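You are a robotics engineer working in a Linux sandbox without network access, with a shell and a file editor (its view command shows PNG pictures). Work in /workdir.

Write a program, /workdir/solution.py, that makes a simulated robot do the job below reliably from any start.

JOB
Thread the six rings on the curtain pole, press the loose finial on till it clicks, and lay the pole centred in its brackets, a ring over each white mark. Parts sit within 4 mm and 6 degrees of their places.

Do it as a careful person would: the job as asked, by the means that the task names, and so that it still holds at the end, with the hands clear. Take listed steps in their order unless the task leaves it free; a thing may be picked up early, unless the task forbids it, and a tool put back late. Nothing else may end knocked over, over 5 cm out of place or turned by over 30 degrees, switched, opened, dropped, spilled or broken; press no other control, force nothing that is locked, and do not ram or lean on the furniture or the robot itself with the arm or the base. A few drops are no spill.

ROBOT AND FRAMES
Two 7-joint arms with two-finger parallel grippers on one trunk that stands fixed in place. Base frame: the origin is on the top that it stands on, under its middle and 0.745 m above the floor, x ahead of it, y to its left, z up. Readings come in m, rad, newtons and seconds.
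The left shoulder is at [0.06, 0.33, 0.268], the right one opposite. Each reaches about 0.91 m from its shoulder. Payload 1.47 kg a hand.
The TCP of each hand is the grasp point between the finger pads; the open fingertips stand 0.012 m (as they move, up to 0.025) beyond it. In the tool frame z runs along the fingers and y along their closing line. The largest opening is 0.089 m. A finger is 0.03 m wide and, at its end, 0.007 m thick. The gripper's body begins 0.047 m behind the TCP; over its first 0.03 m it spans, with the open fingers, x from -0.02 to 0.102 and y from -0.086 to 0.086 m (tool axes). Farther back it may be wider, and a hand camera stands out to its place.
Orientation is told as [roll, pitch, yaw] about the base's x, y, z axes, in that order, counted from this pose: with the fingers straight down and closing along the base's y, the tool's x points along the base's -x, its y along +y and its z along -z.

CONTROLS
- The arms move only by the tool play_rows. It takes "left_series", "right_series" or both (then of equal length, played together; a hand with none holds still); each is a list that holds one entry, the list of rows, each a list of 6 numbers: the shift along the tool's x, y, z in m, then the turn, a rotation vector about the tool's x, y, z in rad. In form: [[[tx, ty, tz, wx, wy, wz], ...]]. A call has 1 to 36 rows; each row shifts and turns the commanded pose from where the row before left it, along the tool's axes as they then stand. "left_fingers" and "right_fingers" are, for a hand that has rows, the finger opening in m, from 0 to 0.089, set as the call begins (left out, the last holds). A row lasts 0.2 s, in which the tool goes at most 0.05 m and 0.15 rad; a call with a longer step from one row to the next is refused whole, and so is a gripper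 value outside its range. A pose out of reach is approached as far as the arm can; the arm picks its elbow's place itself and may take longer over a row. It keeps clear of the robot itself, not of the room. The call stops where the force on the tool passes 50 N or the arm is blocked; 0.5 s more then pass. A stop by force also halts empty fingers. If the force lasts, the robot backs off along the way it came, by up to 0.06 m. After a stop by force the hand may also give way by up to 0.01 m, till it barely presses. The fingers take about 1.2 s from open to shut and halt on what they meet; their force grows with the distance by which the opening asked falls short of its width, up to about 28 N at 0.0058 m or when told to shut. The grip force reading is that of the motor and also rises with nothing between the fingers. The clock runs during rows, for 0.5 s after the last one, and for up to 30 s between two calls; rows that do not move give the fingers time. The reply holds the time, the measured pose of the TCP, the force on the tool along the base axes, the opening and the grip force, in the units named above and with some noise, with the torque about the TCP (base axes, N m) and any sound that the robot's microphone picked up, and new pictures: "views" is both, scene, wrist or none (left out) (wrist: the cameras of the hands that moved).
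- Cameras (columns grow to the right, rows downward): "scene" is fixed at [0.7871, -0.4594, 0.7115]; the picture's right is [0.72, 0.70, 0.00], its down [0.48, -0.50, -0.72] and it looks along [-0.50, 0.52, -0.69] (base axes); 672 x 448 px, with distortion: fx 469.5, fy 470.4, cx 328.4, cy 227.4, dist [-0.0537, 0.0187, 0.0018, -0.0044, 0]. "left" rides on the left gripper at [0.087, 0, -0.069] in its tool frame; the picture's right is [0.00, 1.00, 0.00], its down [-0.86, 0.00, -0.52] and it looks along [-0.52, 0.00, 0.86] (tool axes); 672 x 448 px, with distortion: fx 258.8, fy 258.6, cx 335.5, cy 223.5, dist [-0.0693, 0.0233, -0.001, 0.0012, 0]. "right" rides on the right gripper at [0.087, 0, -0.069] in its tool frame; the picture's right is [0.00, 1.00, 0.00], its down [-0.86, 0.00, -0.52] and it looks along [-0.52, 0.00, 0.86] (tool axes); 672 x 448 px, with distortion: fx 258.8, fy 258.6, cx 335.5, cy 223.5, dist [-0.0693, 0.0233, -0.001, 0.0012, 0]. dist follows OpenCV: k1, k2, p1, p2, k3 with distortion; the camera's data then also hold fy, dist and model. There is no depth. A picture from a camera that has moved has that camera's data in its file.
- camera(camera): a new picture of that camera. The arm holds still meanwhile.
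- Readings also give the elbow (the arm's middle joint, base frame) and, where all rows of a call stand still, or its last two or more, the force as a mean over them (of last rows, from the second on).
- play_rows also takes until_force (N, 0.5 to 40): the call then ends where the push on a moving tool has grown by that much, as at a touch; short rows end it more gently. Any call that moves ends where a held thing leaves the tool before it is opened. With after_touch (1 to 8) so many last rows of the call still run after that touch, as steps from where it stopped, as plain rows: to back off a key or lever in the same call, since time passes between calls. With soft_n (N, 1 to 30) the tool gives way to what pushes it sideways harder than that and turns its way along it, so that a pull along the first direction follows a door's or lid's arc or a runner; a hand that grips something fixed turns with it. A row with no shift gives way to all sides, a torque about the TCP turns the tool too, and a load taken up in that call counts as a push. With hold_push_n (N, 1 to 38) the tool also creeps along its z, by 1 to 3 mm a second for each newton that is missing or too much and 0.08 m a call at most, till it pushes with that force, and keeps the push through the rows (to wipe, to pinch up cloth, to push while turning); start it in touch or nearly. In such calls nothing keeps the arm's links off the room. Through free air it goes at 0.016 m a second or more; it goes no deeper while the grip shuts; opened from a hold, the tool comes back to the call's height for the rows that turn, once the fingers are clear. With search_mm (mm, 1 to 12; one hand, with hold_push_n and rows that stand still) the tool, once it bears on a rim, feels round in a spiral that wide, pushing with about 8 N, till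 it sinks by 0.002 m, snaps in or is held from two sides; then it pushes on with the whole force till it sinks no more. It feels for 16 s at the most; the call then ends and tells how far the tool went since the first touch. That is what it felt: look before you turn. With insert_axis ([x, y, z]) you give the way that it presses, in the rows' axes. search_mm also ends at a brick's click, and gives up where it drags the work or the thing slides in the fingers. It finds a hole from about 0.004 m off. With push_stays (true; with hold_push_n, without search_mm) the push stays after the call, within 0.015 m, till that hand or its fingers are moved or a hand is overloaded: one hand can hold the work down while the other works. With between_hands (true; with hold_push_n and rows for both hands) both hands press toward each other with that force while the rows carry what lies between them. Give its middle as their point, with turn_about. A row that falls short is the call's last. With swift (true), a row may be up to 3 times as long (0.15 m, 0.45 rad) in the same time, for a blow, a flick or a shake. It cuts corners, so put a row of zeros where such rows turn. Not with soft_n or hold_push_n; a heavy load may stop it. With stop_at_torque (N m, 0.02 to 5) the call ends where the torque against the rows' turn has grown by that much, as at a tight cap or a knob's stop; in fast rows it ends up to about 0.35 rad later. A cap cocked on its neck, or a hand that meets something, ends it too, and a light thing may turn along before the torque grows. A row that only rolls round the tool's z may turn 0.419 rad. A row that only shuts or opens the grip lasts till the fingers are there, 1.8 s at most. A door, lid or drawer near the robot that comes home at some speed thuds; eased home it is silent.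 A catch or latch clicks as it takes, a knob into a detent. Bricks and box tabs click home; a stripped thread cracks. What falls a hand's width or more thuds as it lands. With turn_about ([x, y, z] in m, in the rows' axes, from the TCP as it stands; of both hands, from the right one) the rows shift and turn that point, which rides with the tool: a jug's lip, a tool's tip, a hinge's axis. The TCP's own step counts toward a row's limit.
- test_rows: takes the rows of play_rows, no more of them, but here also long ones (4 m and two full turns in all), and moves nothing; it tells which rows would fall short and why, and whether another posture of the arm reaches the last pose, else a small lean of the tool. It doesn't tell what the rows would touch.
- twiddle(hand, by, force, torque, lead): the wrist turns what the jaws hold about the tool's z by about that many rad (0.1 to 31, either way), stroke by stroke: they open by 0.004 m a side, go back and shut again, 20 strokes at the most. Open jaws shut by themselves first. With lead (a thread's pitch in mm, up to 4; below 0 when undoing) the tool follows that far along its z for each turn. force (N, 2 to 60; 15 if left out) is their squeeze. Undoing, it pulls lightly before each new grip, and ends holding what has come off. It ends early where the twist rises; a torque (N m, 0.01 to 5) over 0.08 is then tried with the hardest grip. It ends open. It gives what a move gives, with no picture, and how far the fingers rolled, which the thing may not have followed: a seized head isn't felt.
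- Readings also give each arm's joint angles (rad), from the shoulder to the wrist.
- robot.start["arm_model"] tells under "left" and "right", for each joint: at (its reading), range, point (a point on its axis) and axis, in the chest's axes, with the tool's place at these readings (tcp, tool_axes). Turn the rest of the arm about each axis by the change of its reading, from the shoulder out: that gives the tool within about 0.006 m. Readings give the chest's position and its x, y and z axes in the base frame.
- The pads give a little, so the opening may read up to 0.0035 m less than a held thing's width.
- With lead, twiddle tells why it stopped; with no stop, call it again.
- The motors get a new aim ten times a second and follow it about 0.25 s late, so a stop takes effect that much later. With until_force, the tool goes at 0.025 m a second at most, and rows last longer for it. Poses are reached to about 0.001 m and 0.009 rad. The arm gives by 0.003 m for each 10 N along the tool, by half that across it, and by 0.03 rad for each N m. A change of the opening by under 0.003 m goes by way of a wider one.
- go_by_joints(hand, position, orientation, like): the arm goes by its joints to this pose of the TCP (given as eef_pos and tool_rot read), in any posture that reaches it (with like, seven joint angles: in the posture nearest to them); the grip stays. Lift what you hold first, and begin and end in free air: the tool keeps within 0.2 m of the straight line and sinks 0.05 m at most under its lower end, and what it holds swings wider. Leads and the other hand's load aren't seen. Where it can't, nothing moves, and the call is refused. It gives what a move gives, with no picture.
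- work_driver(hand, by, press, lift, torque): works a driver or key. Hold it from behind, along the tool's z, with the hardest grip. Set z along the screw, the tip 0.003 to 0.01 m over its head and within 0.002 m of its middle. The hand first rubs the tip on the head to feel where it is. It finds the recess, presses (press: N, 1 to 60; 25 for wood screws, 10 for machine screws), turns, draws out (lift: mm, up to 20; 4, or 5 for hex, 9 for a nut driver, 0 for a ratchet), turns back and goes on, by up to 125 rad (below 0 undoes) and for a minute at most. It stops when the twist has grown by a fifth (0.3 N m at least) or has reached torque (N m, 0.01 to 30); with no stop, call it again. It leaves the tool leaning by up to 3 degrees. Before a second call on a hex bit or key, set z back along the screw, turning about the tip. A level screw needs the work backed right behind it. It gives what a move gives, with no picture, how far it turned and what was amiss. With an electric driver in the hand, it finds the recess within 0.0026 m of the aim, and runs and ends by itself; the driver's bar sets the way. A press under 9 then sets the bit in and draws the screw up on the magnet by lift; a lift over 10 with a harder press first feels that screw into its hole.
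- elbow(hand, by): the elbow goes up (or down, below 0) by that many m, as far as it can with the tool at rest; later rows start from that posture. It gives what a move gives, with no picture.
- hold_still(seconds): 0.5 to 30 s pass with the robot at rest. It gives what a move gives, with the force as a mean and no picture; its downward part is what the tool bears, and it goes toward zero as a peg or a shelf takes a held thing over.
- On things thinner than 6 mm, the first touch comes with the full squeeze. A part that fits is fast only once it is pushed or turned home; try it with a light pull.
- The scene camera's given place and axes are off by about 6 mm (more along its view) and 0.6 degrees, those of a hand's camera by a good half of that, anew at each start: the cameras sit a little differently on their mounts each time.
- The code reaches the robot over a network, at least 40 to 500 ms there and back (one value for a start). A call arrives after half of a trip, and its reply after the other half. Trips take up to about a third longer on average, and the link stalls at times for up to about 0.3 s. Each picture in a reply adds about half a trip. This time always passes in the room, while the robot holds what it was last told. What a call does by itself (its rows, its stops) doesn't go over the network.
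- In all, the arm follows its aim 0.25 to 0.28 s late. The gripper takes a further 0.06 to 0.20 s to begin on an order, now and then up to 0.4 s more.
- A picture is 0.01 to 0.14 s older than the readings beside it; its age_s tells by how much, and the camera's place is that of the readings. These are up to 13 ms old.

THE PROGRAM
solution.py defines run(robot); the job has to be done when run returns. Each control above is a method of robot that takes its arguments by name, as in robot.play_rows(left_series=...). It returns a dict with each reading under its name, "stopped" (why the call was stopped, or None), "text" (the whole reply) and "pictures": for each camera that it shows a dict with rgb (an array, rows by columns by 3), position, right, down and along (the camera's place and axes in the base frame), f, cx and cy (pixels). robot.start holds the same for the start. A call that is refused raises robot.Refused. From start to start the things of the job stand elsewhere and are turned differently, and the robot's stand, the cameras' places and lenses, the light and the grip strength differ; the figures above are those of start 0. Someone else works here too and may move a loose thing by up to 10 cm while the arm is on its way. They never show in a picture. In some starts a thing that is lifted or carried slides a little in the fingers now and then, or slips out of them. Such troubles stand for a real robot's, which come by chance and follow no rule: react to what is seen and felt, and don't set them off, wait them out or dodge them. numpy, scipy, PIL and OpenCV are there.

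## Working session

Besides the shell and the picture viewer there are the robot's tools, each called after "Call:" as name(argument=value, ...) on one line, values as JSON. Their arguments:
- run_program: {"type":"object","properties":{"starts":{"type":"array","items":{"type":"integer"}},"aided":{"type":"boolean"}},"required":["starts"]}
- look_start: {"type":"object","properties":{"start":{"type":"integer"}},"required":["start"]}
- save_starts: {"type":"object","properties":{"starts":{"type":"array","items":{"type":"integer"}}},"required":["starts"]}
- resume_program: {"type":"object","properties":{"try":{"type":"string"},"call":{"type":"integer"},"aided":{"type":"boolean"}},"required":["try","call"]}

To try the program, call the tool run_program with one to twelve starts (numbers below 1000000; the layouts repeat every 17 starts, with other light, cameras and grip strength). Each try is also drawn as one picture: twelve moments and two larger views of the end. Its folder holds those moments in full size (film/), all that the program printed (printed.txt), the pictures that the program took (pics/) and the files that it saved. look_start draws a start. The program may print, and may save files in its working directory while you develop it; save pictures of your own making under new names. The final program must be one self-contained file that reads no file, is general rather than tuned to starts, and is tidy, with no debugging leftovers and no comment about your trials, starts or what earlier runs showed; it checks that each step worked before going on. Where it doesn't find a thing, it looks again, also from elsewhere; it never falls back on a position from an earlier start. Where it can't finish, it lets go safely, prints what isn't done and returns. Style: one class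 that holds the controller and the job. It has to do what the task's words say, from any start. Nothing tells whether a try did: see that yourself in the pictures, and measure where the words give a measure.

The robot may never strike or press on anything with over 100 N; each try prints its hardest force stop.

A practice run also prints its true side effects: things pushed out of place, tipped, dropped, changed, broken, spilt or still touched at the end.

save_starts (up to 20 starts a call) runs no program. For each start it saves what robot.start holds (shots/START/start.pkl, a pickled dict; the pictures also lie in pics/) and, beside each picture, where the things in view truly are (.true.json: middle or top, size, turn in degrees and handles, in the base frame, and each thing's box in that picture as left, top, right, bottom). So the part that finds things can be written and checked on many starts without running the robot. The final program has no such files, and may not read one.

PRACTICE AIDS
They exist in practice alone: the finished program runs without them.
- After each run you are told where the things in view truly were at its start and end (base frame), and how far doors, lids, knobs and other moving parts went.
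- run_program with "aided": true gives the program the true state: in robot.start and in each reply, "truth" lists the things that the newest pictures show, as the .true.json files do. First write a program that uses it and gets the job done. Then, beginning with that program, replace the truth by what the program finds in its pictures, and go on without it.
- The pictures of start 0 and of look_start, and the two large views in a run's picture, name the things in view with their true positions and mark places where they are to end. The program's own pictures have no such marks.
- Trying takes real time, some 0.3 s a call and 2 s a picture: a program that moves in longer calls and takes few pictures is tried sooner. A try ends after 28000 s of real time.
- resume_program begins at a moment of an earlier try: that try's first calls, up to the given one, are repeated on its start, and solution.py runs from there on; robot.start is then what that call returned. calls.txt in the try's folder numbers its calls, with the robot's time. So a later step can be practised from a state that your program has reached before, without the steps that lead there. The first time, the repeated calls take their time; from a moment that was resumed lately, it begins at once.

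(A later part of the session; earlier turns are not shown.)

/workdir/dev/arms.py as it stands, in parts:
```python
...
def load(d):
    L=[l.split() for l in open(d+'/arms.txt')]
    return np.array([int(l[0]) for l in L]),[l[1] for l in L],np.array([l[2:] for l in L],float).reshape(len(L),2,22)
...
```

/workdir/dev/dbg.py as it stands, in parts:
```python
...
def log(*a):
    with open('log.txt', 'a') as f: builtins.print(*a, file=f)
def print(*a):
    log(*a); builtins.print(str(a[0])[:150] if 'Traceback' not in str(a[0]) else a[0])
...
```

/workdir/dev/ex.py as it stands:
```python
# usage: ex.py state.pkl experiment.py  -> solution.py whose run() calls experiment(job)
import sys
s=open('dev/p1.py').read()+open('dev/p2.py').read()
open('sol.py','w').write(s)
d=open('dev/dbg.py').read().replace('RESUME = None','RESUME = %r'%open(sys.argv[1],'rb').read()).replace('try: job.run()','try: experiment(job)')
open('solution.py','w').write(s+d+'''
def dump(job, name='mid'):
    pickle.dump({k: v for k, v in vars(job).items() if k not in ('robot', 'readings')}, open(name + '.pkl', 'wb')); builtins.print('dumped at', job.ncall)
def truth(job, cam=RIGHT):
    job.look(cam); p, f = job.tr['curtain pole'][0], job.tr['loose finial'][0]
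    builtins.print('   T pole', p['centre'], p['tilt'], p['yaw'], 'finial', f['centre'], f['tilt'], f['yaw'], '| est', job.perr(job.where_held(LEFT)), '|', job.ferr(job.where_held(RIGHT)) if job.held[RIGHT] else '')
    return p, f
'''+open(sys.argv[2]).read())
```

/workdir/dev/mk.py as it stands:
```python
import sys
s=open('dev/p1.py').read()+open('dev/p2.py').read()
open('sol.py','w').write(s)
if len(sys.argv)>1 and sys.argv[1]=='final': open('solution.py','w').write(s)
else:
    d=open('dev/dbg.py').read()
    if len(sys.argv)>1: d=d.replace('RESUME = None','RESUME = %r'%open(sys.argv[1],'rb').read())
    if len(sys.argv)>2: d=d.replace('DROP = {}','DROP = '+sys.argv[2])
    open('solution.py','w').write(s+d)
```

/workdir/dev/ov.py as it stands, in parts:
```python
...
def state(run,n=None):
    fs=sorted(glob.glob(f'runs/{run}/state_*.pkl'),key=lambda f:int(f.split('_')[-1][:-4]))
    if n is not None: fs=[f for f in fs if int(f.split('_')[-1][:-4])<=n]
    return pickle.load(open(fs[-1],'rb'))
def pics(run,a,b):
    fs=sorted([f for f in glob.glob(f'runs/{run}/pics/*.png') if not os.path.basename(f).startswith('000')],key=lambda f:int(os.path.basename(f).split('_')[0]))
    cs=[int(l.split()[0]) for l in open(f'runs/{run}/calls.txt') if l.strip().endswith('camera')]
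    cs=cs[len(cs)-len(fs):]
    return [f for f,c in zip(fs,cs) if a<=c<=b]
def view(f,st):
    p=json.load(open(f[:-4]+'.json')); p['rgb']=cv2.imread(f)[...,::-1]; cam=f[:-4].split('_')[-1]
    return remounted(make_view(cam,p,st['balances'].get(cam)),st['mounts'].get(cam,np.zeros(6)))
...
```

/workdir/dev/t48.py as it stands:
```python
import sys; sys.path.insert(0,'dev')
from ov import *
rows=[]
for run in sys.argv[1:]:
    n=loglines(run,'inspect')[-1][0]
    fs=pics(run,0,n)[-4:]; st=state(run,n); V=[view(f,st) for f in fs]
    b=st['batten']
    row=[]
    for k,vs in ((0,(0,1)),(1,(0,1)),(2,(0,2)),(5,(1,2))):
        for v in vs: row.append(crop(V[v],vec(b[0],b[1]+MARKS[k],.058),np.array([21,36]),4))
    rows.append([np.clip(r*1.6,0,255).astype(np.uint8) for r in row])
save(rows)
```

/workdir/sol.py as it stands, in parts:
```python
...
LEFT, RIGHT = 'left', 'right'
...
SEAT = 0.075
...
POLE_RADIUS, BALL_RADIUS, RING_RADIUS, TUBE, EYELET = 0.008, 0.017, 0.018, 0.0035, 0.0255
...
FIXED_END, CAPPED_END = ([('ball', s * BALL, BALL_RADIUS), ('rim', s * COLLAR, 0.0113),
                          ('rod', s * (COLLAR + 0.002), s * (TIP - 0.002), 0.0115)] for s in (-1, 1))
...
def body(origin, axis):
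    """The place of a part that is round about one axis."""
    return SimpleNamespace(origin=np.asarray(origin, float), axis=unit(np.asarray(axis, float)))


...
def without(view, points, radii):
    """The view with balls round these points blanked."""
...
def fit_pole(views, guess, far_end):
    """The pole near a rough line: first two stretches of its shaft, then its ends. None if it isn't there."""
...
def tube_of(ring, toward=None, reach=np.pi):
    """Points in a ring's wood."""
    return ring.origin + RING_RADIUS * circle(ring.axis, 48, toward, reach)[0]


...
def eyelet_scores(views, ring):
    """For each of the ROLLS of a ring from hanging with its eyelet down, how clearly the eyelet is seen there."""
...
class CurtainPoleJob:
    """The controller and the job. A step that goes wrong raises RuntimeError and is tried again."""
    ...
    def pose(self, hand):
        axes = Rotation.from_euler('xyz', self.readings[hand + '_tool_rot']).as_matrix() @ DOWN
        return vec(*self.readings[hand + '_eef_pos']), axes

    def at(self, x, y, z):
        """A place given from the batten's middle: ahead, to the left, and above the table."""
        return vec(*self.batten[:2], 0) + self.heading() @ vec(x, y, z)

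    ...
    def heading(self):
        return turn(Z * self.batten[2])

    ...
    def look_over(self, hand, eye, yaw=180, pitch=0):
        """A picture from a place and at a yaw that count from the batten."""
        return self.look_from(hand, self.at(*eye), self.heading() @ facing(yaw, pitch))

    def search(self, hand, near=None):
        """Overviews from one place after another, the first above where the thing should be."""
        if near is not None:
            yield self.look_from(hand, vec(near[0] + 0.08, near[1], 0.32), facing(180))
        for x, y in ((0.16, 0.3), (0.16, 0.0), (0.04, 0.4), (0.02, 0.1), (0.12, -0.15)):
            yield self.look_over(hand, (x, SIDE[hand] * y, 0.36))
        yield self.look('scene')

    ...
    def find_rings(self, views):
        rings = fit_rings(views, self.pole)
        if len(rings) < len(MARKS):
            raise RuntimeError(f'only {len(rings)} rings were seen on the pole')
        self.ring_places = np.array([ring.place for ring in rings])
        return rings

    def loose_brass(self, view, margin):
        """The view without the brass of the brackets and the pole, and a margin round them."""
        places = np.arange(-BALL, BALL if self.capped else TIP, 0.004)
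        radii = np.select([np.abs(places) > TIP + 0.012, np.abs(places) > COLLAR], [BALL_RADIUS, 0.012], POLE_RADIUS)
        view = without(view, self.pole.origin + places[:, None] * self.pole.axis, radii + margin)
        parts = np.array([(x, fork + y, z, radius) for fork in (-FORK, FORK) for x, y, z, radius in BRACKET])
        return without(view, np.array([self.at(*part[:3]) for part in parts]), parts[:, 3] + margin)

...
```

```bash
cd /workdir && python3 - <<'E'
import numpy as np
np.set_printoptions(precision=1,suppress=True,linewidth=200)
for run,a,b in (('048_start124',282,348),):
  for l in open(f'runs/{run}/arms.txt'):
    t=l.split(); n=int(t[0])
    if a<=n<=b:
        v=np.array(t[2:],float).reshape(2,-1)[1]
        from scipy.spatial.transform import Rotation as R
        ax=R.from_euler('xyz',v[3:6]).as_matrix()@np.diag([-1,1,-1.])
        print(n,t[1],v[:3]*1e3,np.degrees(v[3:6]),'pt',(v[:3]+ax[:,2]*.008)*1e3,'F',v[16:19],'M',v[19:22]*100)
E
```

```text
282 play_rows [ 392.4 -169.8  117.5] [-0.5  0.  89.8] pt [ 392.5 -169.8  109.5] F [-0.6  0.4 -0.1] M [-1. -2. -1.]
283 play_rows [ 392.5 -169.7  118.5] [ 0.   0.1 89.8] pt [ 392.5 -169.7  110.5] F [ 0.4  0.3 -0.6] M [-1. -1.  1.]
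284 play_rows [ 392.  -170.    82.8] [ 0.2 -0.4 89.8] pt [ 392.  -169.9   74.8] F [-0.9  0.2 -0.3] M [-1.  0.  0.]
285 play_rows [ 399.1 -169.8   81.6] [50.3  0.  89.8] pt [ 392.9 -169.8   76.5] F [ 0.6  0.  -0.3] M [ 1. -3.  2.]
286 play_rows [ 399.6 -170.    80. ] [50.3  0.1 89.8] pt [ 393.4 -170.    74.9] F [ 0.5  0.2 -0.5] M [-1.  2.  2.]
287 play_rows [ 399.3 -170.4   80.7] [49.8  0.  89.8] pt [ 393.2 -170.4   75.5] F [ 0.3 -0.1 -0.2] M [-3. -2.  0.]
288 play_rows [ 399.7 -170.3   80.6] [49.7  0.  89.8] pt [ 393.6 -170.3   75.4] F [ 2.6  0.5 -0.1] M [ 3. -2. -2.]
289 play_rows [ 398.9 -170.4   82.1] [50.2  0.2 89.8] pt [ 392.8 -170.4   77. ] F [ 2.9  0.1 -0.4] M [-8. -4.  0.]
290 play_rows [ 389.2 -169.8   83.8] [-21.3   0.   89.8] pt [ 392.1 -169.8   76.3] F [ 1.8  0.  -1.8] M [-11.   2.   0.]
291 play_rows [ 390.1 -170.5   83.4] [-21.8  -0.4  89.8] pt [ 393.1 -170.5   76. ] F [-0.2 -0.1 -2.8] M [-4. -1. -1.]
292 play_rows [ 390.  -170.6   83.9] [-21.7  -0.4  89.8] pt [ 393.  -170.6   76.5] F [-0.5  0.3  0. ] M [-1.  3. -1.]
293 play_rows [ 398.4 -170.2   80.5] [50.2  0.1 89.8] pt [ 392.3 -170.2   75.4] F [0.4 0.  0.6] M [0. 2. 1.]
294 play_rows [ 399.6 -169.9   80.5] [50.1  0.1 89.8] pt [ 393.5 -169.9   75.4] F [ 0.5 -0.3  0. ] M [ 2. -1.  1.]
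295 play_rows [ 398.2 -170.    80.8] [50.1  0.1 89.8] pt [ 392.1 -170.    75.7] F [ 0.2 -1.4 -0.4] M [-1. -1. -1.]
296 play_rows [ 398.4 -169.9   80.4] [50.2 -0.1 89.8] pt [ 392.3 -169.9   75.3] F [-0.8 -0.2 -0.2] M [-3. -1. -4.]
297 play_rows [ 399.  -170.    81.4] [50.2 -0.1 89.9] pt [ 392.9 -170.    76.3] F [ 0.3  0.7 -1.5] M [-5. -3. -3.]
298 play_rows [ 390.4 -170.5   84.2] [-21.9  -0.1  89.6] pt [ 393.4 -170.5   76.8] F [ 0.5 -0.6 -1.9] M [-8.  3. -1.]
299 play_rows [ 390.4 -169.3   83.1] [-21.3   0.   90. ] pt [ 393.3 -169.3   75.6] F [-1.1  0.6 -2.1] M [ 3.  1. -9.]
300 play_rows [ 390.  -169.4   83.3] [-21.3  -0.1  90. ] pt [ 392.9 -169.4   75.8] F [ 0.5 -0.3  0.8] M [ 3.  2. -2.]
301 play_rows [ 399.  -169.7   80.9] [50.1 -0.1 90. ] pt [ 392.9 -169.7   75.8] F [-0.2 -0.4  0.6] M [-1. -2.  1.]
302 play_rows [ 398.7 -169.8   79.5] [50.1 -0.1 90. ] pt [ 392.6 -169.8   74.4] F [ 0.3 -0.2  0. ] M [-2.  1.  1.]
303 play_rows [ 398.7 -169.5   80.7] [50.1 -0.1 89.5] pt [ 392.6 -169.4   75.6] F [-0.2  0.5 -0.2] M [ 1. -2.  0.]
304 play_rows [ 398.5 -170.    80.9] [50.   0.2 89.5] pt [ 392.4 -170.    75.8] F [ 2.1 -0.1 -0.3] M [-2.  0.  6.]
305 play_rows [ 398.5 -169.9   81.7] [50.   0.3 89.5] pt [ 392.4 -169.9   76.6] F [ 1.8 -0.3 -1.4] M [-4. -6.  4.]
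306 play_rows [ 389.4 -169.4   85.1] [-21.2  -0.1  89.9] pt [ 392.3 -169.4   77.6] F [ 0.9  0.3 -2. ] M [  1.   2. -18.]
307 play_rows [ 390.2 -169.5   82.6] [-21.7  -0.1  89.8] pt [ 393.2 -169.5   75.2] F [-0.6  0.4  0.1] M [ -2.  -1. -10.]
308 play_rows [ 390.2 -169.5   82.5] [-21.7  -0.1  89.9] pt [ 393.2 -169.5   75.1] F [-0.2  0.4 -0.7] M [-1.  0. -2.]
309 play_rows [ 399.3 -169.9   80.4] [50.4 -0.1 89.7] pt [ 393.1 -169.9   75.3] F [ 0.5 -0.8 -0.4] M [2. 0. 1.]
310 play_rows [ 398.4 -169.9   80.7] [49.9 -0.2 89.7] pt [ 392.3 -169.9   75.5] F [-0.1  0.7  0.1] M [ 0. -2. -1.]
311 play_rows [ 399.9 -169.4   80.5] [50.3  0.4 89.8] pt [ 393.7 -169.4   75.4] F [ 0.3 -0.3  0.2] M [ 0. -4.  1.]
312 play_rows [ 399.8 -169.4   80.7] [50.3  0.3 89.8] pt [ 393.6 -169.4   75.6] F [-0.5 -0.6 -0.1] M [20.  3. -2.]
313 play_rows [ 398.7 -170.3   81.3] [49.9 -0.1 89.8] pt [ 392.6 -170.3   76.1] F [ 0.9  0.  -1.9] M [-11.  -3.   5.]
314 play_rows [ 389.1 -169.4   84.6] [-21.4   0.3  89.8] pt [ 392.  -169.4   77.2] F [-0.3  0.8 -2. ] M [-6.  2.  2.]
315 play_rows [ 389.7 -169.8   83.3] [-21.7   0.   89.8] pt [ 392.7 -169.8   75.9] F [-1.5  0.1 -0.8] M [-28.   5. -18.]
316 play_rows [ 390.4 -169.9   83.2] [-21.6  -0.3  90. ] pt [ 393.3 -169.9   75.8] F [-0.5 -0.8 -0.4] M [-1.  0.  0.]
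317 play_rows [ 392.5 -169.    83.1] [ 0.  -0.1 89.8] pt [ 392.5 -169.    75.1] F [ 0.5 -0.3  0.5] M [ 2.  4. -1.]
318 play_rows [ 392.2 -169.1  142.9] [ 0.  -0.1 89.8] pt [ 392.2 -169.1  134.9] F [0.7 0.3 1. ] M [-4.  2. -2.]
319 play_rows [ 388.3 -168.1  151. ] [  0.   -9.1 119.9] pt [ 387.7 -167.   143.1] F [-0.3 -0.7  0.3] M [-2.  3.  2.]
320 play_rows [ 390.3 -196.9  159. ] [ -0.4 -18.7 149.8] pt [ 388.1 -195.6  151.4] F [0.9 0.5 0.3] M [1. 2. 1.]
321 play_rows [ 414.9 -244.8  170.8] [  0.3 -28.2 179.9] pt [ 411.1 -244.8  163.7] F [0.9 1.1 0.5] M [ 0. -2.  0.]
322 camera [ 414.9 -244.8  170.8] [  0.3 -28.2 179.9] pt [ 411.1 -244.8  163.7] F [0.9 1.1 0.5] M [ 0. -2.  0.]
323 play_rows [ 416.2 -139.5  169.6] [  0.  -28.3 179.6] pt [ 412.4 -139.5  162.6] F [0.  0.3 0.3] M [-1. -2. -1.]
324 camera [ 416.2 -139.5  169.6] [  0.  -28.3 179.6] pt [ 412.4 -139.5  162.6] F [0.  0.3 0.3] M [-1. -2. -1.]
325 play_rows [415.6 -36.3 168.6] [ -0.1 -27.8 180. ] pt [411.9 -36.3 161.5] F [ 0.2  0.  -1. ] M [-1.  0.  1.]
326 camera [415.6 -36.3 168.6] [ -0.1 -27.8 180. ] pt [411.9 -36.3 161.5] F [ 0.2  0.  -1. ] M [-1.  0.  1.]
327 play_rows [373.6 -88.8 198.4] [ -0.2 -13.9 179.8] pt [371.7 -88.8 190.6] F [ 0.7 -0.9 -0.2] M [4. 2. 0.]
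328 play_rows [ 339.3 -139.4  231.4] [  0.3   0.1 179.9] pt [ 339.3 -139.4  223.4] F [-0.3  0.4 -0.6] M [-3.  1. -2.]
329 camera [ 339.3 -139.4  231.4] [  0.3   0.1 179.9] pt [ 339.3 -139.4  223.4] F [-0.3  0.4 -0.6] M [-3.  1. -2.]
330 play_rows [ 364.5 -154.2  208.2] [  0.1   0.1 135. ] pt [ 364.5 -154.2  200.2] F [-0.7  0.2  0. ] M [-2.  1. -2.]
331 play_rows [ 391.9 -170.8  183.7] [ 0.1  0.  89.5] pt [ 391.9 -170.8  175.7] F [0.  0.5 0.6] M [ 0.  4. -2.]
332 play_rows [ 391.7 -170.8  133.7] [ 0.1  0.  89.6] pt [ 391.7 -170.8  125.7] F [-0.1  1.5 -0.5] M [-2.  1.  0.]
333 camera [ 391.7 -170.8  133.7] [ 0.1  0.  89.6] pt [ 391.7 -170.8  125.7] F [-0.1  1.5 -0.5] M [-2.  1.  0.]
334 play_rows [ 390.5 -169.9  118.8] [ 0.1  0.  89.6] pt [ 390.5 -169.9  110.8] F [0.4 0.8 0.1] M [-1. -2.  2.]
335 play_rows [ 390.9 -171.1  118.4] [ 0.1  0.  90.1] pt [ 390.9 -171.1  110.4] F [-0.2  1.3  0.5] M [-3. -2.  0.]
336 play_rows [ 389.6 -170.   118.4] [-0.4 -0.1 89.6] pt [ 389.7 -170.   110.4] F [-0.5  0.2 -0.1] M [3. 1. 1.]
337 play_rows [ 389.7 -171.6   83.6] [ 0.1  0.  89.6] pt [ 389.7 -171.6   75.6] F [0.3 0.8 0. ] M [ 2.  0. -1.]
338 play_rows [ 389.3 -170.2   82.8] [-6.9  0.2 90.1] pt [ 390.3 -170.2   74.9] F [-1.   0.7  0.1] M [2. 0. 3.]
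339 play_rows [ 389.5 -170.1   84.1] [-7.3 -0.4 89.6] pt [ 390.5 -170.1   76.2] F [ 0.2 -0.8 -0.9] M [-1.  1.  0.]
340 play_rows [ 389.5 -171.4   82.7] [-6.8  0.2 89.6] pt [ 390.4 -171.4   74.8] F [ 0.4 -0.7  0.2] M [1. 0. 2.]
341 play_rows [ 390.8 -170.9   83. ] [-7.1  0.1 89.9] pt [ 391.8 -170.9   75.1] F [2.9 1.  0.5] M [-12.  -3.  -7.]
342 play_rows [ 388.2 -170.9   84.4] [-7.1  0.2 89.8] pt [ 389.2 -170.9   76.5] F [ 3.2  1.2 -1.7] M [-3.  0.  1.]
343 play_rows [ 392.6 -169.5   85. ] [16.5  0.2 89.8] pt [ 390.3 -169.5   77.3] F [-1.2  0.  -0.7] M [-9.  0. -3.]
344 play_rows [ 392.6 -169.3   83. ] [16.6 -0.1 89.7] pt [ 390.3 -169.3   75.3] F [0.6 1.  0.4] M [-11.  -2.   2.]
345 play_rows [ 392.8 -168.9   83.2] [16.6 -0.4 89.8] pt [ 390.5 -168.8   75.5] F [-0.1 -0.4 -0.7] M [ 4.  2. -3.]
346 play_rows [ 389.6 -170.1   84. ] [ 0.   0.1 89.8] pt [ 389.6 -170.1   76. ] F [0.2 0.6 0.4] M [-2. -2.  0.]
347 play_rows [ 389.8 -170.9  144. ] [ 0.   0.1 89.7] pt [ 389.8 -170.9  136. ] F [-1.2 -0.3 -0.1] M [-2. -4.  0.]
348 play_rows [ 385.7 -169.   151.9] [  0.   -9.3 119.4] pt [ 385.1 -167.9  144. ] F [ 0.   0.1 -1. ] M [-1. -3.  1.]
```

```bash
cd /workdir && python3 - <<'E'
import numpy as np,glob,re
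from scipy.spatial.transform import Rotation as R
np.set_printoptions(precision=1,suppress=True,linewidth=200)
BX={0:.295,14:.295,3:.345,10:.345,7:.345,12:.345,9:.345,11:.345,1:.395,4:.395,6:.395,2:.395,5:.395,8:.395,13:.395,15:.395,16:.395}
for run in sorted(glob.glob('runs/048_*')+glob.glob('runs/047_*')):
    s=int(run.split('start')[1]); bx=BX[s%17]
    A={int(l.split()[0]):np.array(l.split()[2:],float).reshape(2,-1) for l in open(run+'/arms.txt')}
    out=[];mode=None;ins=None
    for l in open(run+'/log.txt'):
        if 'inspect' in l and mode!='done':
            m=re.search(r'inspect \[\s*([-\d.]+)\s+([-\d.]+)\s+([-\d.]+)\s*\].*err \[\s*([-\d.]+)\s+([-\d.]+)\s+([-\d.]+)',l); ins=(float(m[1])-bx*1e3,float(m[4]),float(m[6]))
            if mode=='r': break
        if "round ('right'" in l: mode='r'; i0=ins
        if mode=='r' and 'shut right' in l:
            n=int(l[1:].split()[0]); v=A[n][1]; ax=R.from_euler('xyz',v[3:6]).as_matrix()@np.diag([-1,1,-1.])
            p=v[:3]+ax[:,2]*.008; out.append(((p[0]-bx)*1e3,(p[2]-.075)*1e3,v[16],v[18]))
    o=np.array(out); print(run[5:],'batten/pole x,z err',i0,'after',ins[0].__round__(1),'grip dx',o[:,0],'dz',o[:,1],'Fx',o[:,2],'Fz',o[:,3])
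E
```

```text
047_start103 batten/pole x,z err (0.10000000000002274, 0.4, 0.2) after 0.1 grip dx [-0.3 -0.2 -0.1 -0.1] dz [ 0.5 -0.5  1.1  0.5] Fx [-0.2  1.  -0.2  0.2] Fz [0.1 0.5 0.  0. ]
047_start107 batten/pole x,z err (0.30000000000001137, -0.0, 0.1) after -0.2 grip dx [-0.7 -0.8 -0.7 -0.7] dz [-0.2 -0.2 -0.2  0.3] Fx [ 1.  -1.   0.5  1.4] Fz [-0.2  0.  -0.6 -0.8]
047_start111 batten/pole x,z err (0.6000000000000227, 0.1, 0.2) after 0.9 grip dx [0.8 1.2 0.  1.1 1.3] dz [0.7 0.2 0.2 0.3 0.3] Fx [-0.5 -0.1  0.1  1.5  0.8] Fz [-1.7  0.6  0.4  0.1 -0.6]
047_start120 batten/pole x,z err (-0.10000000000002274, 0.1, 0.0) after -0.4 grip dx [-1.1 -1.2 -1.5 -0.9] dz [-0.5 -0.2 -0.   0.1] Fx [1.3 0.1 0.9 0.8] Fz [ 0.3 -0.1 -0.6 -0.2]
047_start124 batten/pole x,z err (-0.10000000000002274, -0.3, 0.1) after -2.1 grip dx [-1.8 -2.3 -2.5 -2.8] dz [-0.6  0.2 -0.4 -0.3] Fx [ 2.1 -1.  -0.2 -0.7] Fz [-0.3  1.5  0.1 -0.2]
047_start128 batten/pole x,z err (-0.39999999999997726, -0.5, 0.3) after -1.3 grip dx [-0.9 -0.7 -1.2 -0.6] dz [-0.8  0.2  0.4 -0.3] Fx [0.  0.9 2.3 0.3] Fz [-0.1 -0.5 -0.5  0.2]
047_start51 batten/pole x,z err (-0.30000000000001137, 0.3, 0.2) after -0.2 grip dx [ 0.7 -0.3 -0.5 -0.1] dz [ 0.1 -0.3 -0.4  0. ] Fx [-0.4  0.1  0.8 -1.1] Fz [1.4 0.2 0.1 0.2]
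047_start71 batten/pole x,z err (0.6999999999999886, 0.3, 0.3) after 1.5 grip dx [0.3 1.2 1.4 1.  0.8] dz [-0.4  0.3  1.1  0.2  0.3] Fx [-1.9 -0.4  1.   0.7  2.6] Fz [1.8 0.4 0.  0.1 0.3]
048_start112 batten/pole x,z err (-0.19999999999998863, -0.9, 0.4) after -0.1 grip dx [ 0.7  0.5 -0.6  0.4 -0.6] dz [ 1.1  0.4 -0.   0.6  0.2] Fx [ 0.4  0.1  0.   2.2 -1.8] Fz [-0.5  0.2  0.8 -0.2  2.1]
048_start113 batten/pole x,z err (-0.39999999999997726, -0.1, 0.3) after -0.8 grip dx [-0.4 -0.4 -0.7 -0.3] dz [ 0.   0.4  0.1 -0.4] Fx [ 0.5  0.7  0.4 -0.6] Fz [-0.7  0.7  0.   0.3]
048_start114 batten/pole x,z err (0.5, 0.8, 0.1) after -0.2 grip dx [-0.8 -0.8 -0.4 -1.1] dz [ 0.1 -0.3  0.7  0.1] Fx [ 1.5 -0.6 -0.3  0.9] Fz [0.3 2.4 0.  0.7]
048_start115 batten/pole x,z err (0.0, -0.7, 0.2) after 0.1 grip dx [-0.2  0.2  0.   0.2] dz [ 0.2  0.4 -0.2  0.4] Fx [ 0.3 -0.4  0.5 -0.3] Fz [-0.3  0.3 -0.7 -0.4]
048_start116 batten/pole x,z err (0.6999999999999886, 0.4, 0.1) after 0.1 grip dx [-0.8 -0.7 -0.4 -0.3] dz [-0.3  0.1  0.5  0.7] Fx [-0.7 -0.5  0.5 -0.1] Fz [0.1 0.  0.3 0.3]
048_start117 batten/pole x,z err (0.0, -0.5, 0.2) after -1.4 grip dx [-1.4 -1.2 -1.7 -1.4] dz [-0.6  1.1  0.1 -0. ] Fx [ 1.9 -0.3  0.6  0.9] Fz [0.  1.1 0.5 1.1]
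048_start118 batten/pole x,z err (0.19999999999998863, -0.6, 0.1) after -0.4 grip dx [-1.3 -0.7 -0.6 -0.9] dz [ 0.2 -0.6  0.3  0. ] Fx [ 1.9 -0.4  0.5  0.9] Fz [-1.   1.8 -0.3  0.1]
048_start119 batten/pole x,z err (-0.19999999999998863, -0.2, 0.5) after -0.9 grip dx [-0.9 -0.9 -0.8 -1.2] dz [ 0.2 -0.   0.5  0.1] Fx [ 1.3 -0.1  0.8  0.6] Fz [-0.4  0.4  0.9  0.2]
048_start121 batten/pole x,z err (-0.10000000000002274, -0.8, 0.4) after -0.1 grip dx [0.2 0.2 0.4 1. ] dz [ 0.5  0.6 -0.1  0.4] Fx [ 0.7  0.4 -0.8 -0.5] Fz [1.2 0.8 0.1 3. ]
048_start122 batten/pole x,z err (0.0, 0.5, 0.4) after -1.0 grip dx [-0.7 -1.2 -0.7 -0.7] dz [-0.1  0.2  0.4  0.8] Fx [ 1.1 -0.3  0.8  0.4] Fz [-0.1 -0.8 -0.9 -0.1]
048_start124 batten/pole x,z err (-0.10000000000002274, -0.8, 0.4) after -2.7 grip dx [-1.4 -2.7 -2.6 -1.4] dz [0.4 0.3 0.8 0.6] Fx [ 2.6 -0.8  2.1 -0.5] Fz [-0.1 -0.2 -0.3 -0.1]
048_start128 batten/pole x,z err (-0.6000000000000227, -0.4, 0.4) after -1.4 grip dx [-0.2 -0.2 -0.6 -0.7] dz [ 0.4 -0.2  0.9  0.2] Fx [0.5 0.1 1.  0.1] Fz [ 0.6 -0.4 -0.7  0.3]
```

```bash
cd /workdir && grep -A2 "inspect" runs/048_start119/log.txt | cut -c1-200 | tail -16; python3 dev/mk.py >/dev/null; python3 dev/t48.py 048_start119 048_start124 048_start121 048_start112
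```

```text
--
[268 398s] inspect [294.8 -89.7   2.9] shift -0.7 err [-0.2  0.6  0.5] tilt 90.0/90 yaw 90.0/0.0
    y [-169.3    9.9   51.2   93.5  136.9  178.6] skew [0.9 2.  1.9 2.1 1.9 1.9] roll [164. 156. 156. 156. 157. 155.] sc [68, 73, 74, 74, 74, 70]
    T [-169.3    9.7   51.7   93.7  135.7  178.7] yaw [-90.0, -91.0, -91.0, -90.0, -90.0, -90.0] tilt [164, 158, 157, 158, 158, 157]
--
[321 488s] inspect [294.1 -89.8   1.8] shift 0.7 err [ 0.6 -0.2  0.6] tilt 90.0/90 yaw 90.2/-180.0
    y [-167.7   11.1   53.    95.4  137.9  180.2] skew [0.4 0.3 0.8 1.6 0.5 1.8] roll [-21.   5.   4. -17. -21. -22.] sc [68, 77, 72, 77, 76, 72]
    T [-168.2   10.8   52.8   95.8  137.8  179.8] yaw [-90.0, -90.0, -90.0, -90.0, -90.0, -90.0] tilt [10, 5, 5, 20, 22, 22]
--
[350 529s] inspect [293.6 -89.7   3.5] shift 0.5 err [ 0.1 -0.2  0.3] tilt 90.0/90 yaw 90.2/-180.0
    y [-167.9   11.1   52.7   95.4  137.5  180.6] skew [0.6 0.5 1.4 0.7 0.8 0.4] roll [3. 3. 3. 3. 3. 3.] sc [71, 79, 76, 75, 77, 71]
    T [-168.3   10.7   52.7   94.7  136.7  179.7] yaw [-90.0, -90.0, -90.0, -90.0, -90.0, -90.0] tilt [32, 28, 28, 3, 1, 1]
--
[446 667s] inspect [293.6 -89.8   3.5] shift 0.7 err [ 0.1 -0.2  0.4] tilt 90.0/90 yaw 90.3/-180.0
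    y [-174.5  -90.2  -30.3   30.    89.3  175.7] skew [2.8 0.4 1.7 0.8 1.5 1.2] roll [-1. -1. -1.  0. -1. -1.] sc [70, 79, 72, 80, 77, 71]
    T [-175.2  -90.2  -30.2   29.8   88.8  174.8] yaw [-88.0, -89.0, -89.0, -90.0, -89.0, -89.0] tilt [28, 20, 25, 0, 0, 0]
```

View /workdir/tmp/a.png

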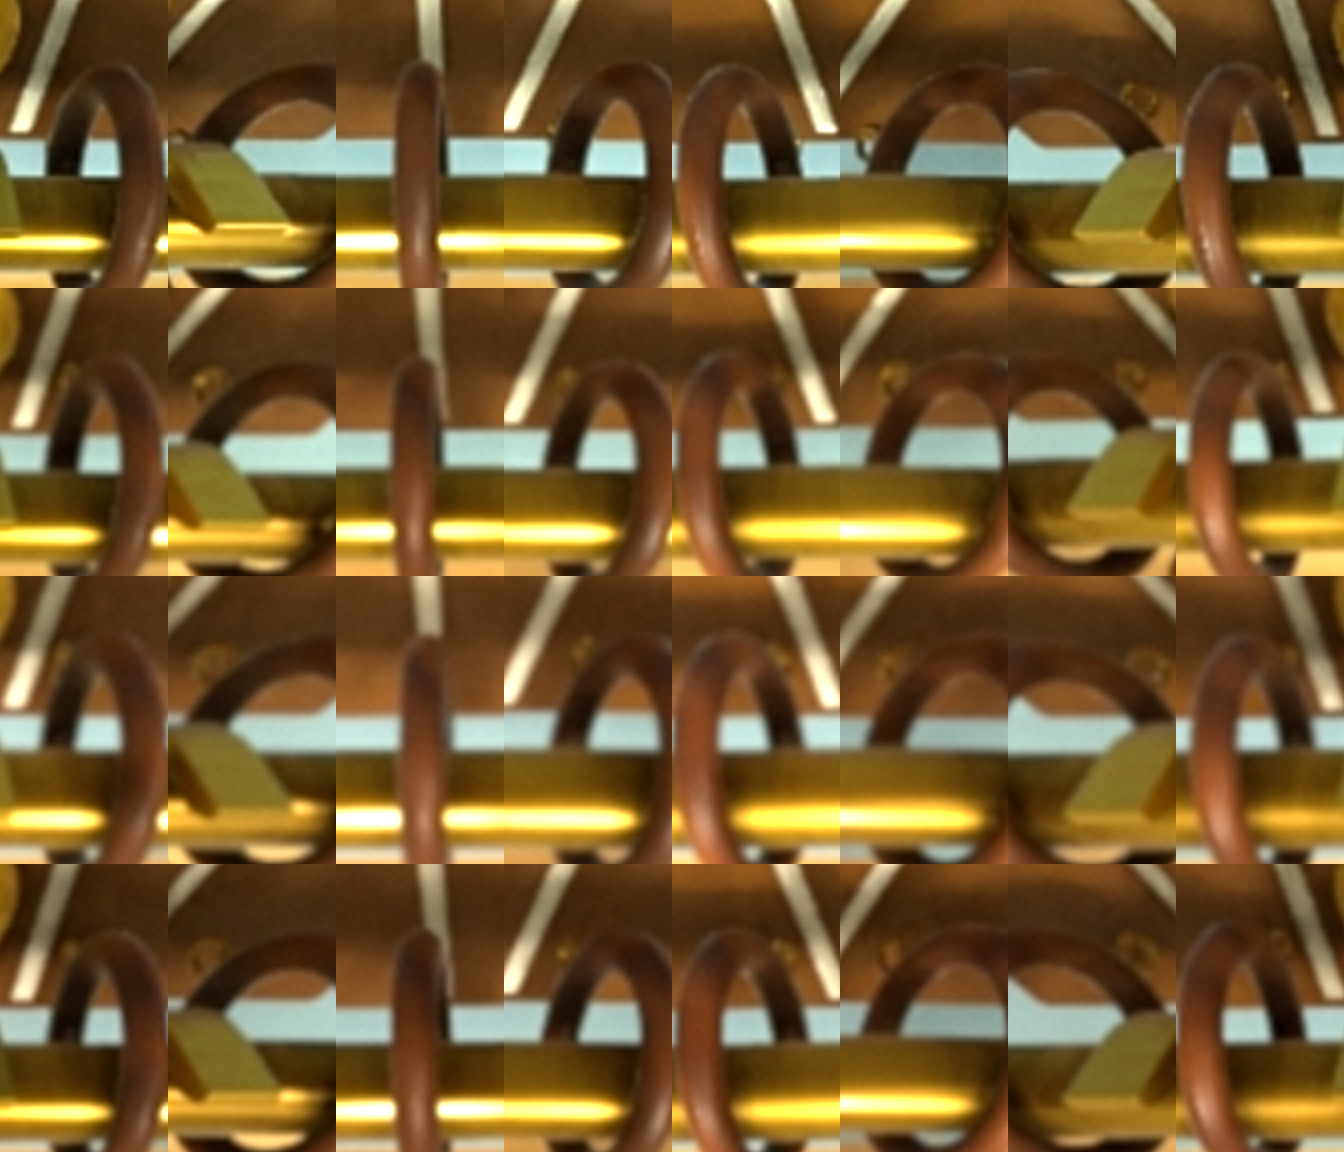

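```bash
cd /workdir && for r in runs/047_* runs/048_*; do echo "$r $(grep -c inspect $r/log.txt) est $(grep '^    y' $r/log.txt | tail -1 | sed 's/.*roll//;s/sc.*//') true $(grep '^    T' $r/log.txt | tail -1 | sed 's/.*yaw//')"; done; cat > dev/t49.py <<'E'
import sys; sys.path.insert(0,'dev')
from ov import *
import re
def cases(run):
    L=open(f'runs/{run}/log.txt').read().split('\n')
    for i,l in enumerate(L):
        if ' inspect ' in l and L[i+2].startswith('    T'):
            n=int(l[1:].split()[0]); tilt=eval(L[i+2].split('tilt')[1])
            b=np.array(re.search(r'inspect \[(.*?)\]',l)[1].split(),float)/1e3
            if len(tilt)==6: yield n,b,tilt
if __name__=='__main__':
    run=sys.argv[1]
    for n,b,tilt in cases(run):
        st=state(run,n); V=[view(f,st) for f in pics(run,0,n)[-4:]]
        job=CurtainPoleJob(SimpleNamespace(start={})); vars(job).update(st); job.batten=b; job.capped=True
        job.pole=fit_pole(V,body(job.at(0,0,SEAT),job.heading()@Y),CAPPED_END); rings=job.find_rings(V)
        W=[job.loose_brass(v,.001) for v in V]
        W=[without(v,np.vstack([tube_of(r) for r in rings]),TUBE+.0003) for v in W]
        S=np.array([eyelet_scores(W,r) for r in rings])
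        print(n,tilt,S.argmax(1)-180,(S.max(1)*100).astype(int))
E
python3 dev/t49.py 048_start119;  python3 dev/t49.py 048_start124
```

```text
runs/047_start103 5 est  [-2. -2. -4. -2.  1. -2.]  true  [-90.0, -89.0, -90.0, -89.0, -90.0, -89.0] tilt [2, 0, 2, 3, 0, 0]
runs/047_start107 6 est  [-1. -1. -1. -1. -1. -5.]  true  [-90.0, -90.0, -90.0, -90.0, -90.0, -90.0] tilt [7, 0, 0, 0, 1, 6]
runs/047_start111 6 est  [1. 1. 2. 0. 1. 1.]  true  [-89.0, -89.0, -90.0, -90.0, -90.0, -90.0] tilt [9, 0, 0, 0, 0, 0]
runs/047_start120 6 est  [1. 0. 0. 0. 1. 1.]  true  [-90.0, -90.0, -89.0, -90.0, -89.0, -90.0] tilt [0, 0, 0, 0, 0, 1]
runs/047_start124 5 est  [-2. -1. -2. -2. -2. -2.]  true  [-90.0, -91.0, -90.0, -93.0, -92.0, -90.0] tilt [0, 0, 0, 0, 1, 2]
runs/047_start128 7 est  [-1.  0. -1. -1.  0. -1.]  true  [-92.0, -92.0, -91.0, -91.0, -91.0, -90.0] tilt [0, 0, 0, 0, 0, 0]
runs/047_start51 5 est  [ 0.  0.  0.  0. -1.  0.]  true  [-90.0, -90.0, -89.0, -90.0, -92.0, -90.0] tilt [14, 0, 6, 0, 0, 1]
runs/047_start71 6 est  [ 0.  1.  3.  0. -5.  0.]  true  [-91.0, -90.0, -91.0, -93.0, -91.0, -90.0] tilt [3, 1, 3, 4, 7, 7]
runs/048_start112 6 est  [-1.  1. -1. -1. -2. -1.]  true  [-90.0, -90.0, -90.0, -91.0, -92.0, -90.0] tilt [1, 0, 0, 0, 1, 0]
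runs/048_start113 7 est  [ 0.  4.  0.  0.  0. -1.]  true  [-90.0, -92.0, -91.0, -90.0, -89.0, -90.0] tilt [1, 5, 0, 0, 0, 0]
runs/048_start114 5 est  [ 0.  0. -3.  0.  2.  0.]  true  [-90.0, -90.0, -90.0, -89.0, -89.0, -90.0] tilt [1, 0, 0, 0, 0, 0]
runs/048_start115 5 est  [-1. -4. -1. -2.  1. -2.]  true  [-91.0, -90.0, -91.0, -89.0, -90.0, -90.0] tilt [0, 4, 0, 2, 0, 0]
runs/048_start116 7 est  [-3.  0. -4. -3. -3. -4.]  true  [-90.0, -90.0, -90.0, -91.0, -91.0, -90.0] tilt [3, 0, 1, 2, 17, 3]
runs/048_start117 5 est  [ 0. -2.  0. -1.  1.  0.]  true  [-91.0, -90.0, -92.0, -90.0, -90.0, -91.0] tilt [5, 0, 0, 0, 0, 0]
runs/048_start118 6 est  [0. 1. 0. 0. 0. 0.]  true  [-91.0, -89.0, -91.0, -91.0, -88.0, -91.0] tilt [0, 0, 0, 0, 0, 0]
runs/048_start119 6 est  [-1. -1. -1.  0. -1. -1.]  true  [-88.0, -89.0, -89.0, -90.0, -89.0, -89.0] tilt [28, 20, 25, 0, 0, 0]
runs/048_start121 7 est  [-3. -4. -3. -3. -2. -3.]  true  [-89.0, -91.0, -90.0, -90.0, -89.0, -90.0] tilt [0, 3, 0, 0, 2, 1]
runs/048_start122 7 est  [ 0.  0. -3.  0.  1.  1.]  true  [-88.0, -91.0, -89.0, -90.0, -90.0, -90.0] tilt [0, 0, 0, 1, 0, 0]
runs/048_start124 8 est  [-2. -2. -2. -4. -3. -2.]  true  [-91.0, -90.0, -89.0, -92.0, -91.0, -90.0] tilt [0, 0, 0, 2, 4, 0]
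runs/048_start128 5 est  [ 0. -1.  0.  0.  1.  0.]  true  [-91.0, -91.0, -91.0, -91.0, -91.0, -90.0] tilt [1, 0, 9, 1, 0, 5]
201 [157, 157, 157, 157, 157, 157] [156 156 157 156 157 155] [105 135 115 116  93  98]
224 [162, 157, 157, 157, 157, 157] [155 156 157 156 157 154] [ 66 113 113 111 109  85]
268 [164, 158, 157, 158, 158, 157] [164 156 156 156 157 155] [ 72  99 138 117  89  91]
321 [10, 5, 5, 20, 22, 22] [-49   5   4 -17 -43 -22] [13 34 26 46 11 49]
350 [32, 28, 28, 3, 1, 1] [-47 -50 -95   3 160   3] [12 16 33 48  9 23]
446 [28, 20, 25, 0, 0, 0] [-121   20 -111    0   -1    4] [ 5 15 13 26 43 21]
209 [160, 159, 159, 158, 157, 156] [160 159 158 158 157 152] [43 90 81 92 60 43]
232 [156, 159, 158, 158, 157, 156] [154 158 158 157 156 154] [49 91 78 80 75 57]
276 [157, 157, 157, 157, 157, 157] [157 157 156 156 158 152] [66 52 90 86 68 50]
329 [2, 2, 0, 10, 17, 18] [  -1 -115   -2  -13  166  -13] [28 13 16 34 10 30]
358 [5, 5, 5, 2, 0, 0] [   3    4    3    1 -134   -1] [23 17 24 30 10 14]
453 [3, 3, 3, 2, 6, 16] [  6   2   2  -2  -6 -14] [ 8 37 14 15 32 19]
477 [3, 2, 3, 2, 3, 17] [  3   3   0  -3  -4 -13] [ 9 24 10 26 27 24]
502 [0, 0, 0, 2, 4, 0] [ 0  0 -1 -4 -3 -2] [11 16 23 29 27 15]
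```

```bash
cd /workdir && tail -12 runs/048_start119/calls.txt; ls runs/048_start119/*.pkl; python3 - <<'E'
import pickle,glob
f=glob.glob('shots/*/start.pkl')[0]; s=pickle.load(open(f,'rb'))
for j in s['arm_model']['right']['joints'] if isinstance(s['arm_model']['right'],dict) and 'joints' in s['arm_model']['right'] else [s['arm_model']['right']]: print(j)
E
awk '$1>=439 && $1<=446 {print $1,$2,$34,$35,$36,$37,$38,$39,$40}' runs/048_start119/arms.txt
```

```text
441 663.2 s play_rows
442 663.4 s camera
443 665.1 s play_rows
444 665.3 s camera
445 667.3 s play_rows
446 667.5 s camera
447 670.2 s play_rows
448 671.2 s elbow
449 672.9 s play_rows
450 674.0 s elbow
451 675.7 s play_rows
452 676.8 s play_rows
runs/048_start119/state_000.pkl
runs/048_start119/state_039.pkl
runs/048_start119/state_103.pkl
runs/048_start119/state_121.pkl
runs/048_start119/state_167.pkl
runs/048_start119/state_193.pkl
runs/048_start119/state_216.pkl
runs/048_start119/state_239.pkl
runs/048_start119/state_260.pkl
runs/048_start119/state_311.pkl
runs/048_start119/state_339.pkl
runs/048_start119/state_437.pkl
{'at': [0.93619, -0.4208, -0.30805, 2.19754, -0.12723, 1.34879, -2.45987], 'range': [[-3.05433, 3.05433], [-2.02458, 2.05949], [-3.05433, 3.05433], [-0.05236, 3.15905], [-3.05433, 3.05433], [-1.65806, 3.10669], [-3.05433, 3.05433]], 'point': [[0.06, -0.33, 0.0], [0.06, -0.33, 0.0], [-0.0109, -0.4264, 0.2675], [0.0289, -0.399, 0.2879], [0.3077, -0.1855, 0.2875], [0.3077, -0.1855, 0.2875], [0.3667, -0.1376, 0.1905]], 'axis': [[0.0, 0.0, 1.0], [-0.8053, 0.5929, 0.0], [-0.2421, -0.3289, 0.9128], [-0.6034, 0.7878, 0.1238], [0.7574, 0.6147, -0.2202], [-0.6302, 0.7765, 0.0001], [-0.0001, 0.0, -1.0]], 'slides': [False, False, False, False, False, False, False], 'tcp': [0.3667, -0.1376, 0.0407], 'tool_axes':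 [[-1.0, 0.0, 0.0001], [0.0, 1.0, 0.0], [-0.0001, 0.0, -1.0]]}
439 play_rows 0.5670 -0.1540 -0.2010 2.3670 0.1410 1.3890 0.3160
440 camera 0.5670 -0.1540 -0.2010 2.3670 0.1410 1.3890 0.3160
441 play_rows 0.6630 -0.0070 -0.0790 2.2170 0.2670 1.3580 0.4680
442 camera 0.6630 -0.0070 -0.0790 2.2170 0.2670 1.3580 0.4680
443 play_rows 0.8380 0.2010 -0.0770 1.9620 0.3490 1.3680 0.6110
444 camera 0.8380 0.2010 -0.0770 1.9620 0.3490 1.3680 0.6110
445 play_rows 0.8730 -0.4830 0.0560 2.4910 0.0260 1.1330 0.9060
446 camera 0.8730 -0.4830 0.0560 2.4910 0.0260 1.1330 0.9060
```

```bash
cd /workdir && cat > tmp/exp1.py <<'E'
def experiment(job):
    for eye,yaw,pitch in (((0.10,-0.25,0.125),150,-45),((0.10,-0.12,0.125),180,-45),((0.10,0,0.125),180,-45),((0.10,0.12,0.125),180,-45),((0.10,0.25,0.125),200,-45),
                          ((0.13,0.12,0.11),180,-50),((0.13,0.0,0.11),180,-50),((0.13,-0.12,0.11),180,-50),((0.13,-0.24,0.11),160,-50)):
        job.look_over(RIGHT,eye,yaw,pitch); builtins.print(eye,job.readings['right_joint angles'],job.readings['right_ft_force'],job.pose(RIGHT)[0]*1e3)
    builtins.print([(t['centre'],t['tilt']) for t in job.tr['curtain ring']])
E
python3 dev/ex.py runs/048_start119/state_437.pkl tmp/exp1.py
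```

```text
(no output)
```

Call:
resume_program(try="048_start119", call=446, aided=true)

```text
start 119: the program ran to its end; ended at 689 s after 21 calls; force stops 0; side effects: none; picture: runs/049_start119/film.png
truly, at the start (base frame, m): curtain pole middle [0.431, -0.109, 0.037], turned 180.0 degrees; curtain ring middle [0.45, 0.24, 0.034], turned 0.0 degrees; curtain ring middle [0.408, 0.24, 0.034], turned 0.0 degrees; curtain ring middle [0.366, 0.24, 0.034], turned 0.0 degrees; curtain ring middle [0.324, 0.24, 0.034], turned 0.0 degrees; curtain ring middle [0.282, 0.24, 0.034], turned 0.0 degrees; curtain ring middle [0.24, 0.24, 0.034], turned 0.0 degrees; loose finial middle [0.21, -0.149, 0.037], turned 146.0 degrees; blue work board middle [0.345, -0.09, 0.018], turned 90.0 degrees; curtain batten middle [0.295, -0.09, 0.049], turned 90.0 degrees
truly, at the end (base frame, m): curtain pole middle [0.293, -0.108, 0.075], turned -180.0 degrees; curtain ring middle [0.291, -0.265, 0.065], turned -88.0 degrees; curtain ring middle [0.291, -0.18, 0.064], turned -89.0 degrees; curtain ring middle [0.291, -0.12, 0.065], turned -89.0 degrees; curtain ring middle [0.293, -0.06, 0.064], turned -90.0 degrees; curtain ring middle [0.293, -0.001, 0.064], turned -89.0 degrees; curtain ring middle [0.292, 0.085, 0.064], turned -89.0 degrees; loose finial middle [0.293, 0.13, 0.075], turned -179.0 degrees; curtain batten middle [0.294, -0.09, 0.049], turned 90.0 degrees; blue work board middle [0.345, -0.09, 0.018], turned 90.0 degrees
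(0.1, -0.25, 0.125) [0.539, -0.03, -0.639, 2.414, 0.279, 1.487, 0.295] [0.6, -0.7, -0.8] [ 299.3 -285.1  138.4]
(0.1, -0.12, 0.125) [0.721, 0.065, -0.429, 2.316, 0.223, 1.539, 0.185] [1.1, -0.1, -0.7] [ 284.6 -209.1  137.7]
(0.1, 0, 0.125) [0.82, 0.208, -0.281, 2.138, 0.415, 1.534, 0.346] [0.5, 1.0, 0.4] [282.9 -88.5 137.8]
(0.1, 0.12, 0.125) [0.942, 0.408, -0.234, 1.859, 0.56, 1.557, 0.483] [-0.1, -0.4, 0.2] [283.6  28.7 137.9]
(0.1, 0.25, 0.125) [0.976, 0.785, -0.106, 1.234, 0.45, 1.826, 0.475] [0.1, -0.2, 0.2] [288.2 122.6 138.3]
(0.13, 0.12, 0.11) [0.867, 0.559, -0.232, 1.681, 0.586, 1.693, 0.45] [0.5, 0.3, -0.9] [314.1  30.  132.1]
(0.13, 0.0, 0.11) [0.773, 0.368, -0.305, 1.965, 0.438, 1.66, 0.276] [0.0, -0.1, 0.1] [315.5 -89.4 133.5]
(0.13, -0.12, 0.11) [0.648, 0.248, -0.401, 2.143, 0.255, 1.639, 0.11] [-0.9, -0.3, 0.1] [ 315.5 -210.3  132.1]
(0.13, -0.24, 0.11) [0.536, 0.209, -0.614, 2.222, 0.29, 1.623, 0.106] [0.4, 0.0, -0.6] [ 321.6 -292.3  132.2]
[([0.291, -0.265, 0.065], 28), ([0.291, -0.18, 0.064], 20), ([0.291, -0.12, 0.065], 25), ([0.293, -0.06, 0.064], 0), ([0.293, -0.001, 0.064], 0), ([0.292, 0.085, 0.064], 0)]
```

```bash
cd /workdir && python3 - <<'E'
import cv2,glob,numpy as np
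fs=sorted(glob.glob('runs/049_start119/pics/*_right.png'))[-9:]
print(fs)
ims=[cv2.imread(f) for f in fs]
ims=[np.clip(i*1.3,0,255).astype(np.uint8) for i in ims]
cv2.imwrite('tmp/a.png',np.vstack([np.hstack([ims[1],ims[2]]),np.hstack([ims[0],ims[4]]),np.hstack([ims[7],ims[6]])]))
E
```

```text
['runs/049_start119/pics/502_right.png', 'runs/049_start119/pics/504_right.png', 'runs/049_start119/pics/506_right.png', 'runs/049_start119/pics/508_right.png', 'runs/049_start119/pics/510_right.png', 'runs/049_start119/pics/512_right.png', 'runs/049_start119/pics/514_right.png', 'runs/049_start119/pics/516_right.png', 'runs/049_start119/pics/518_right.png']
```

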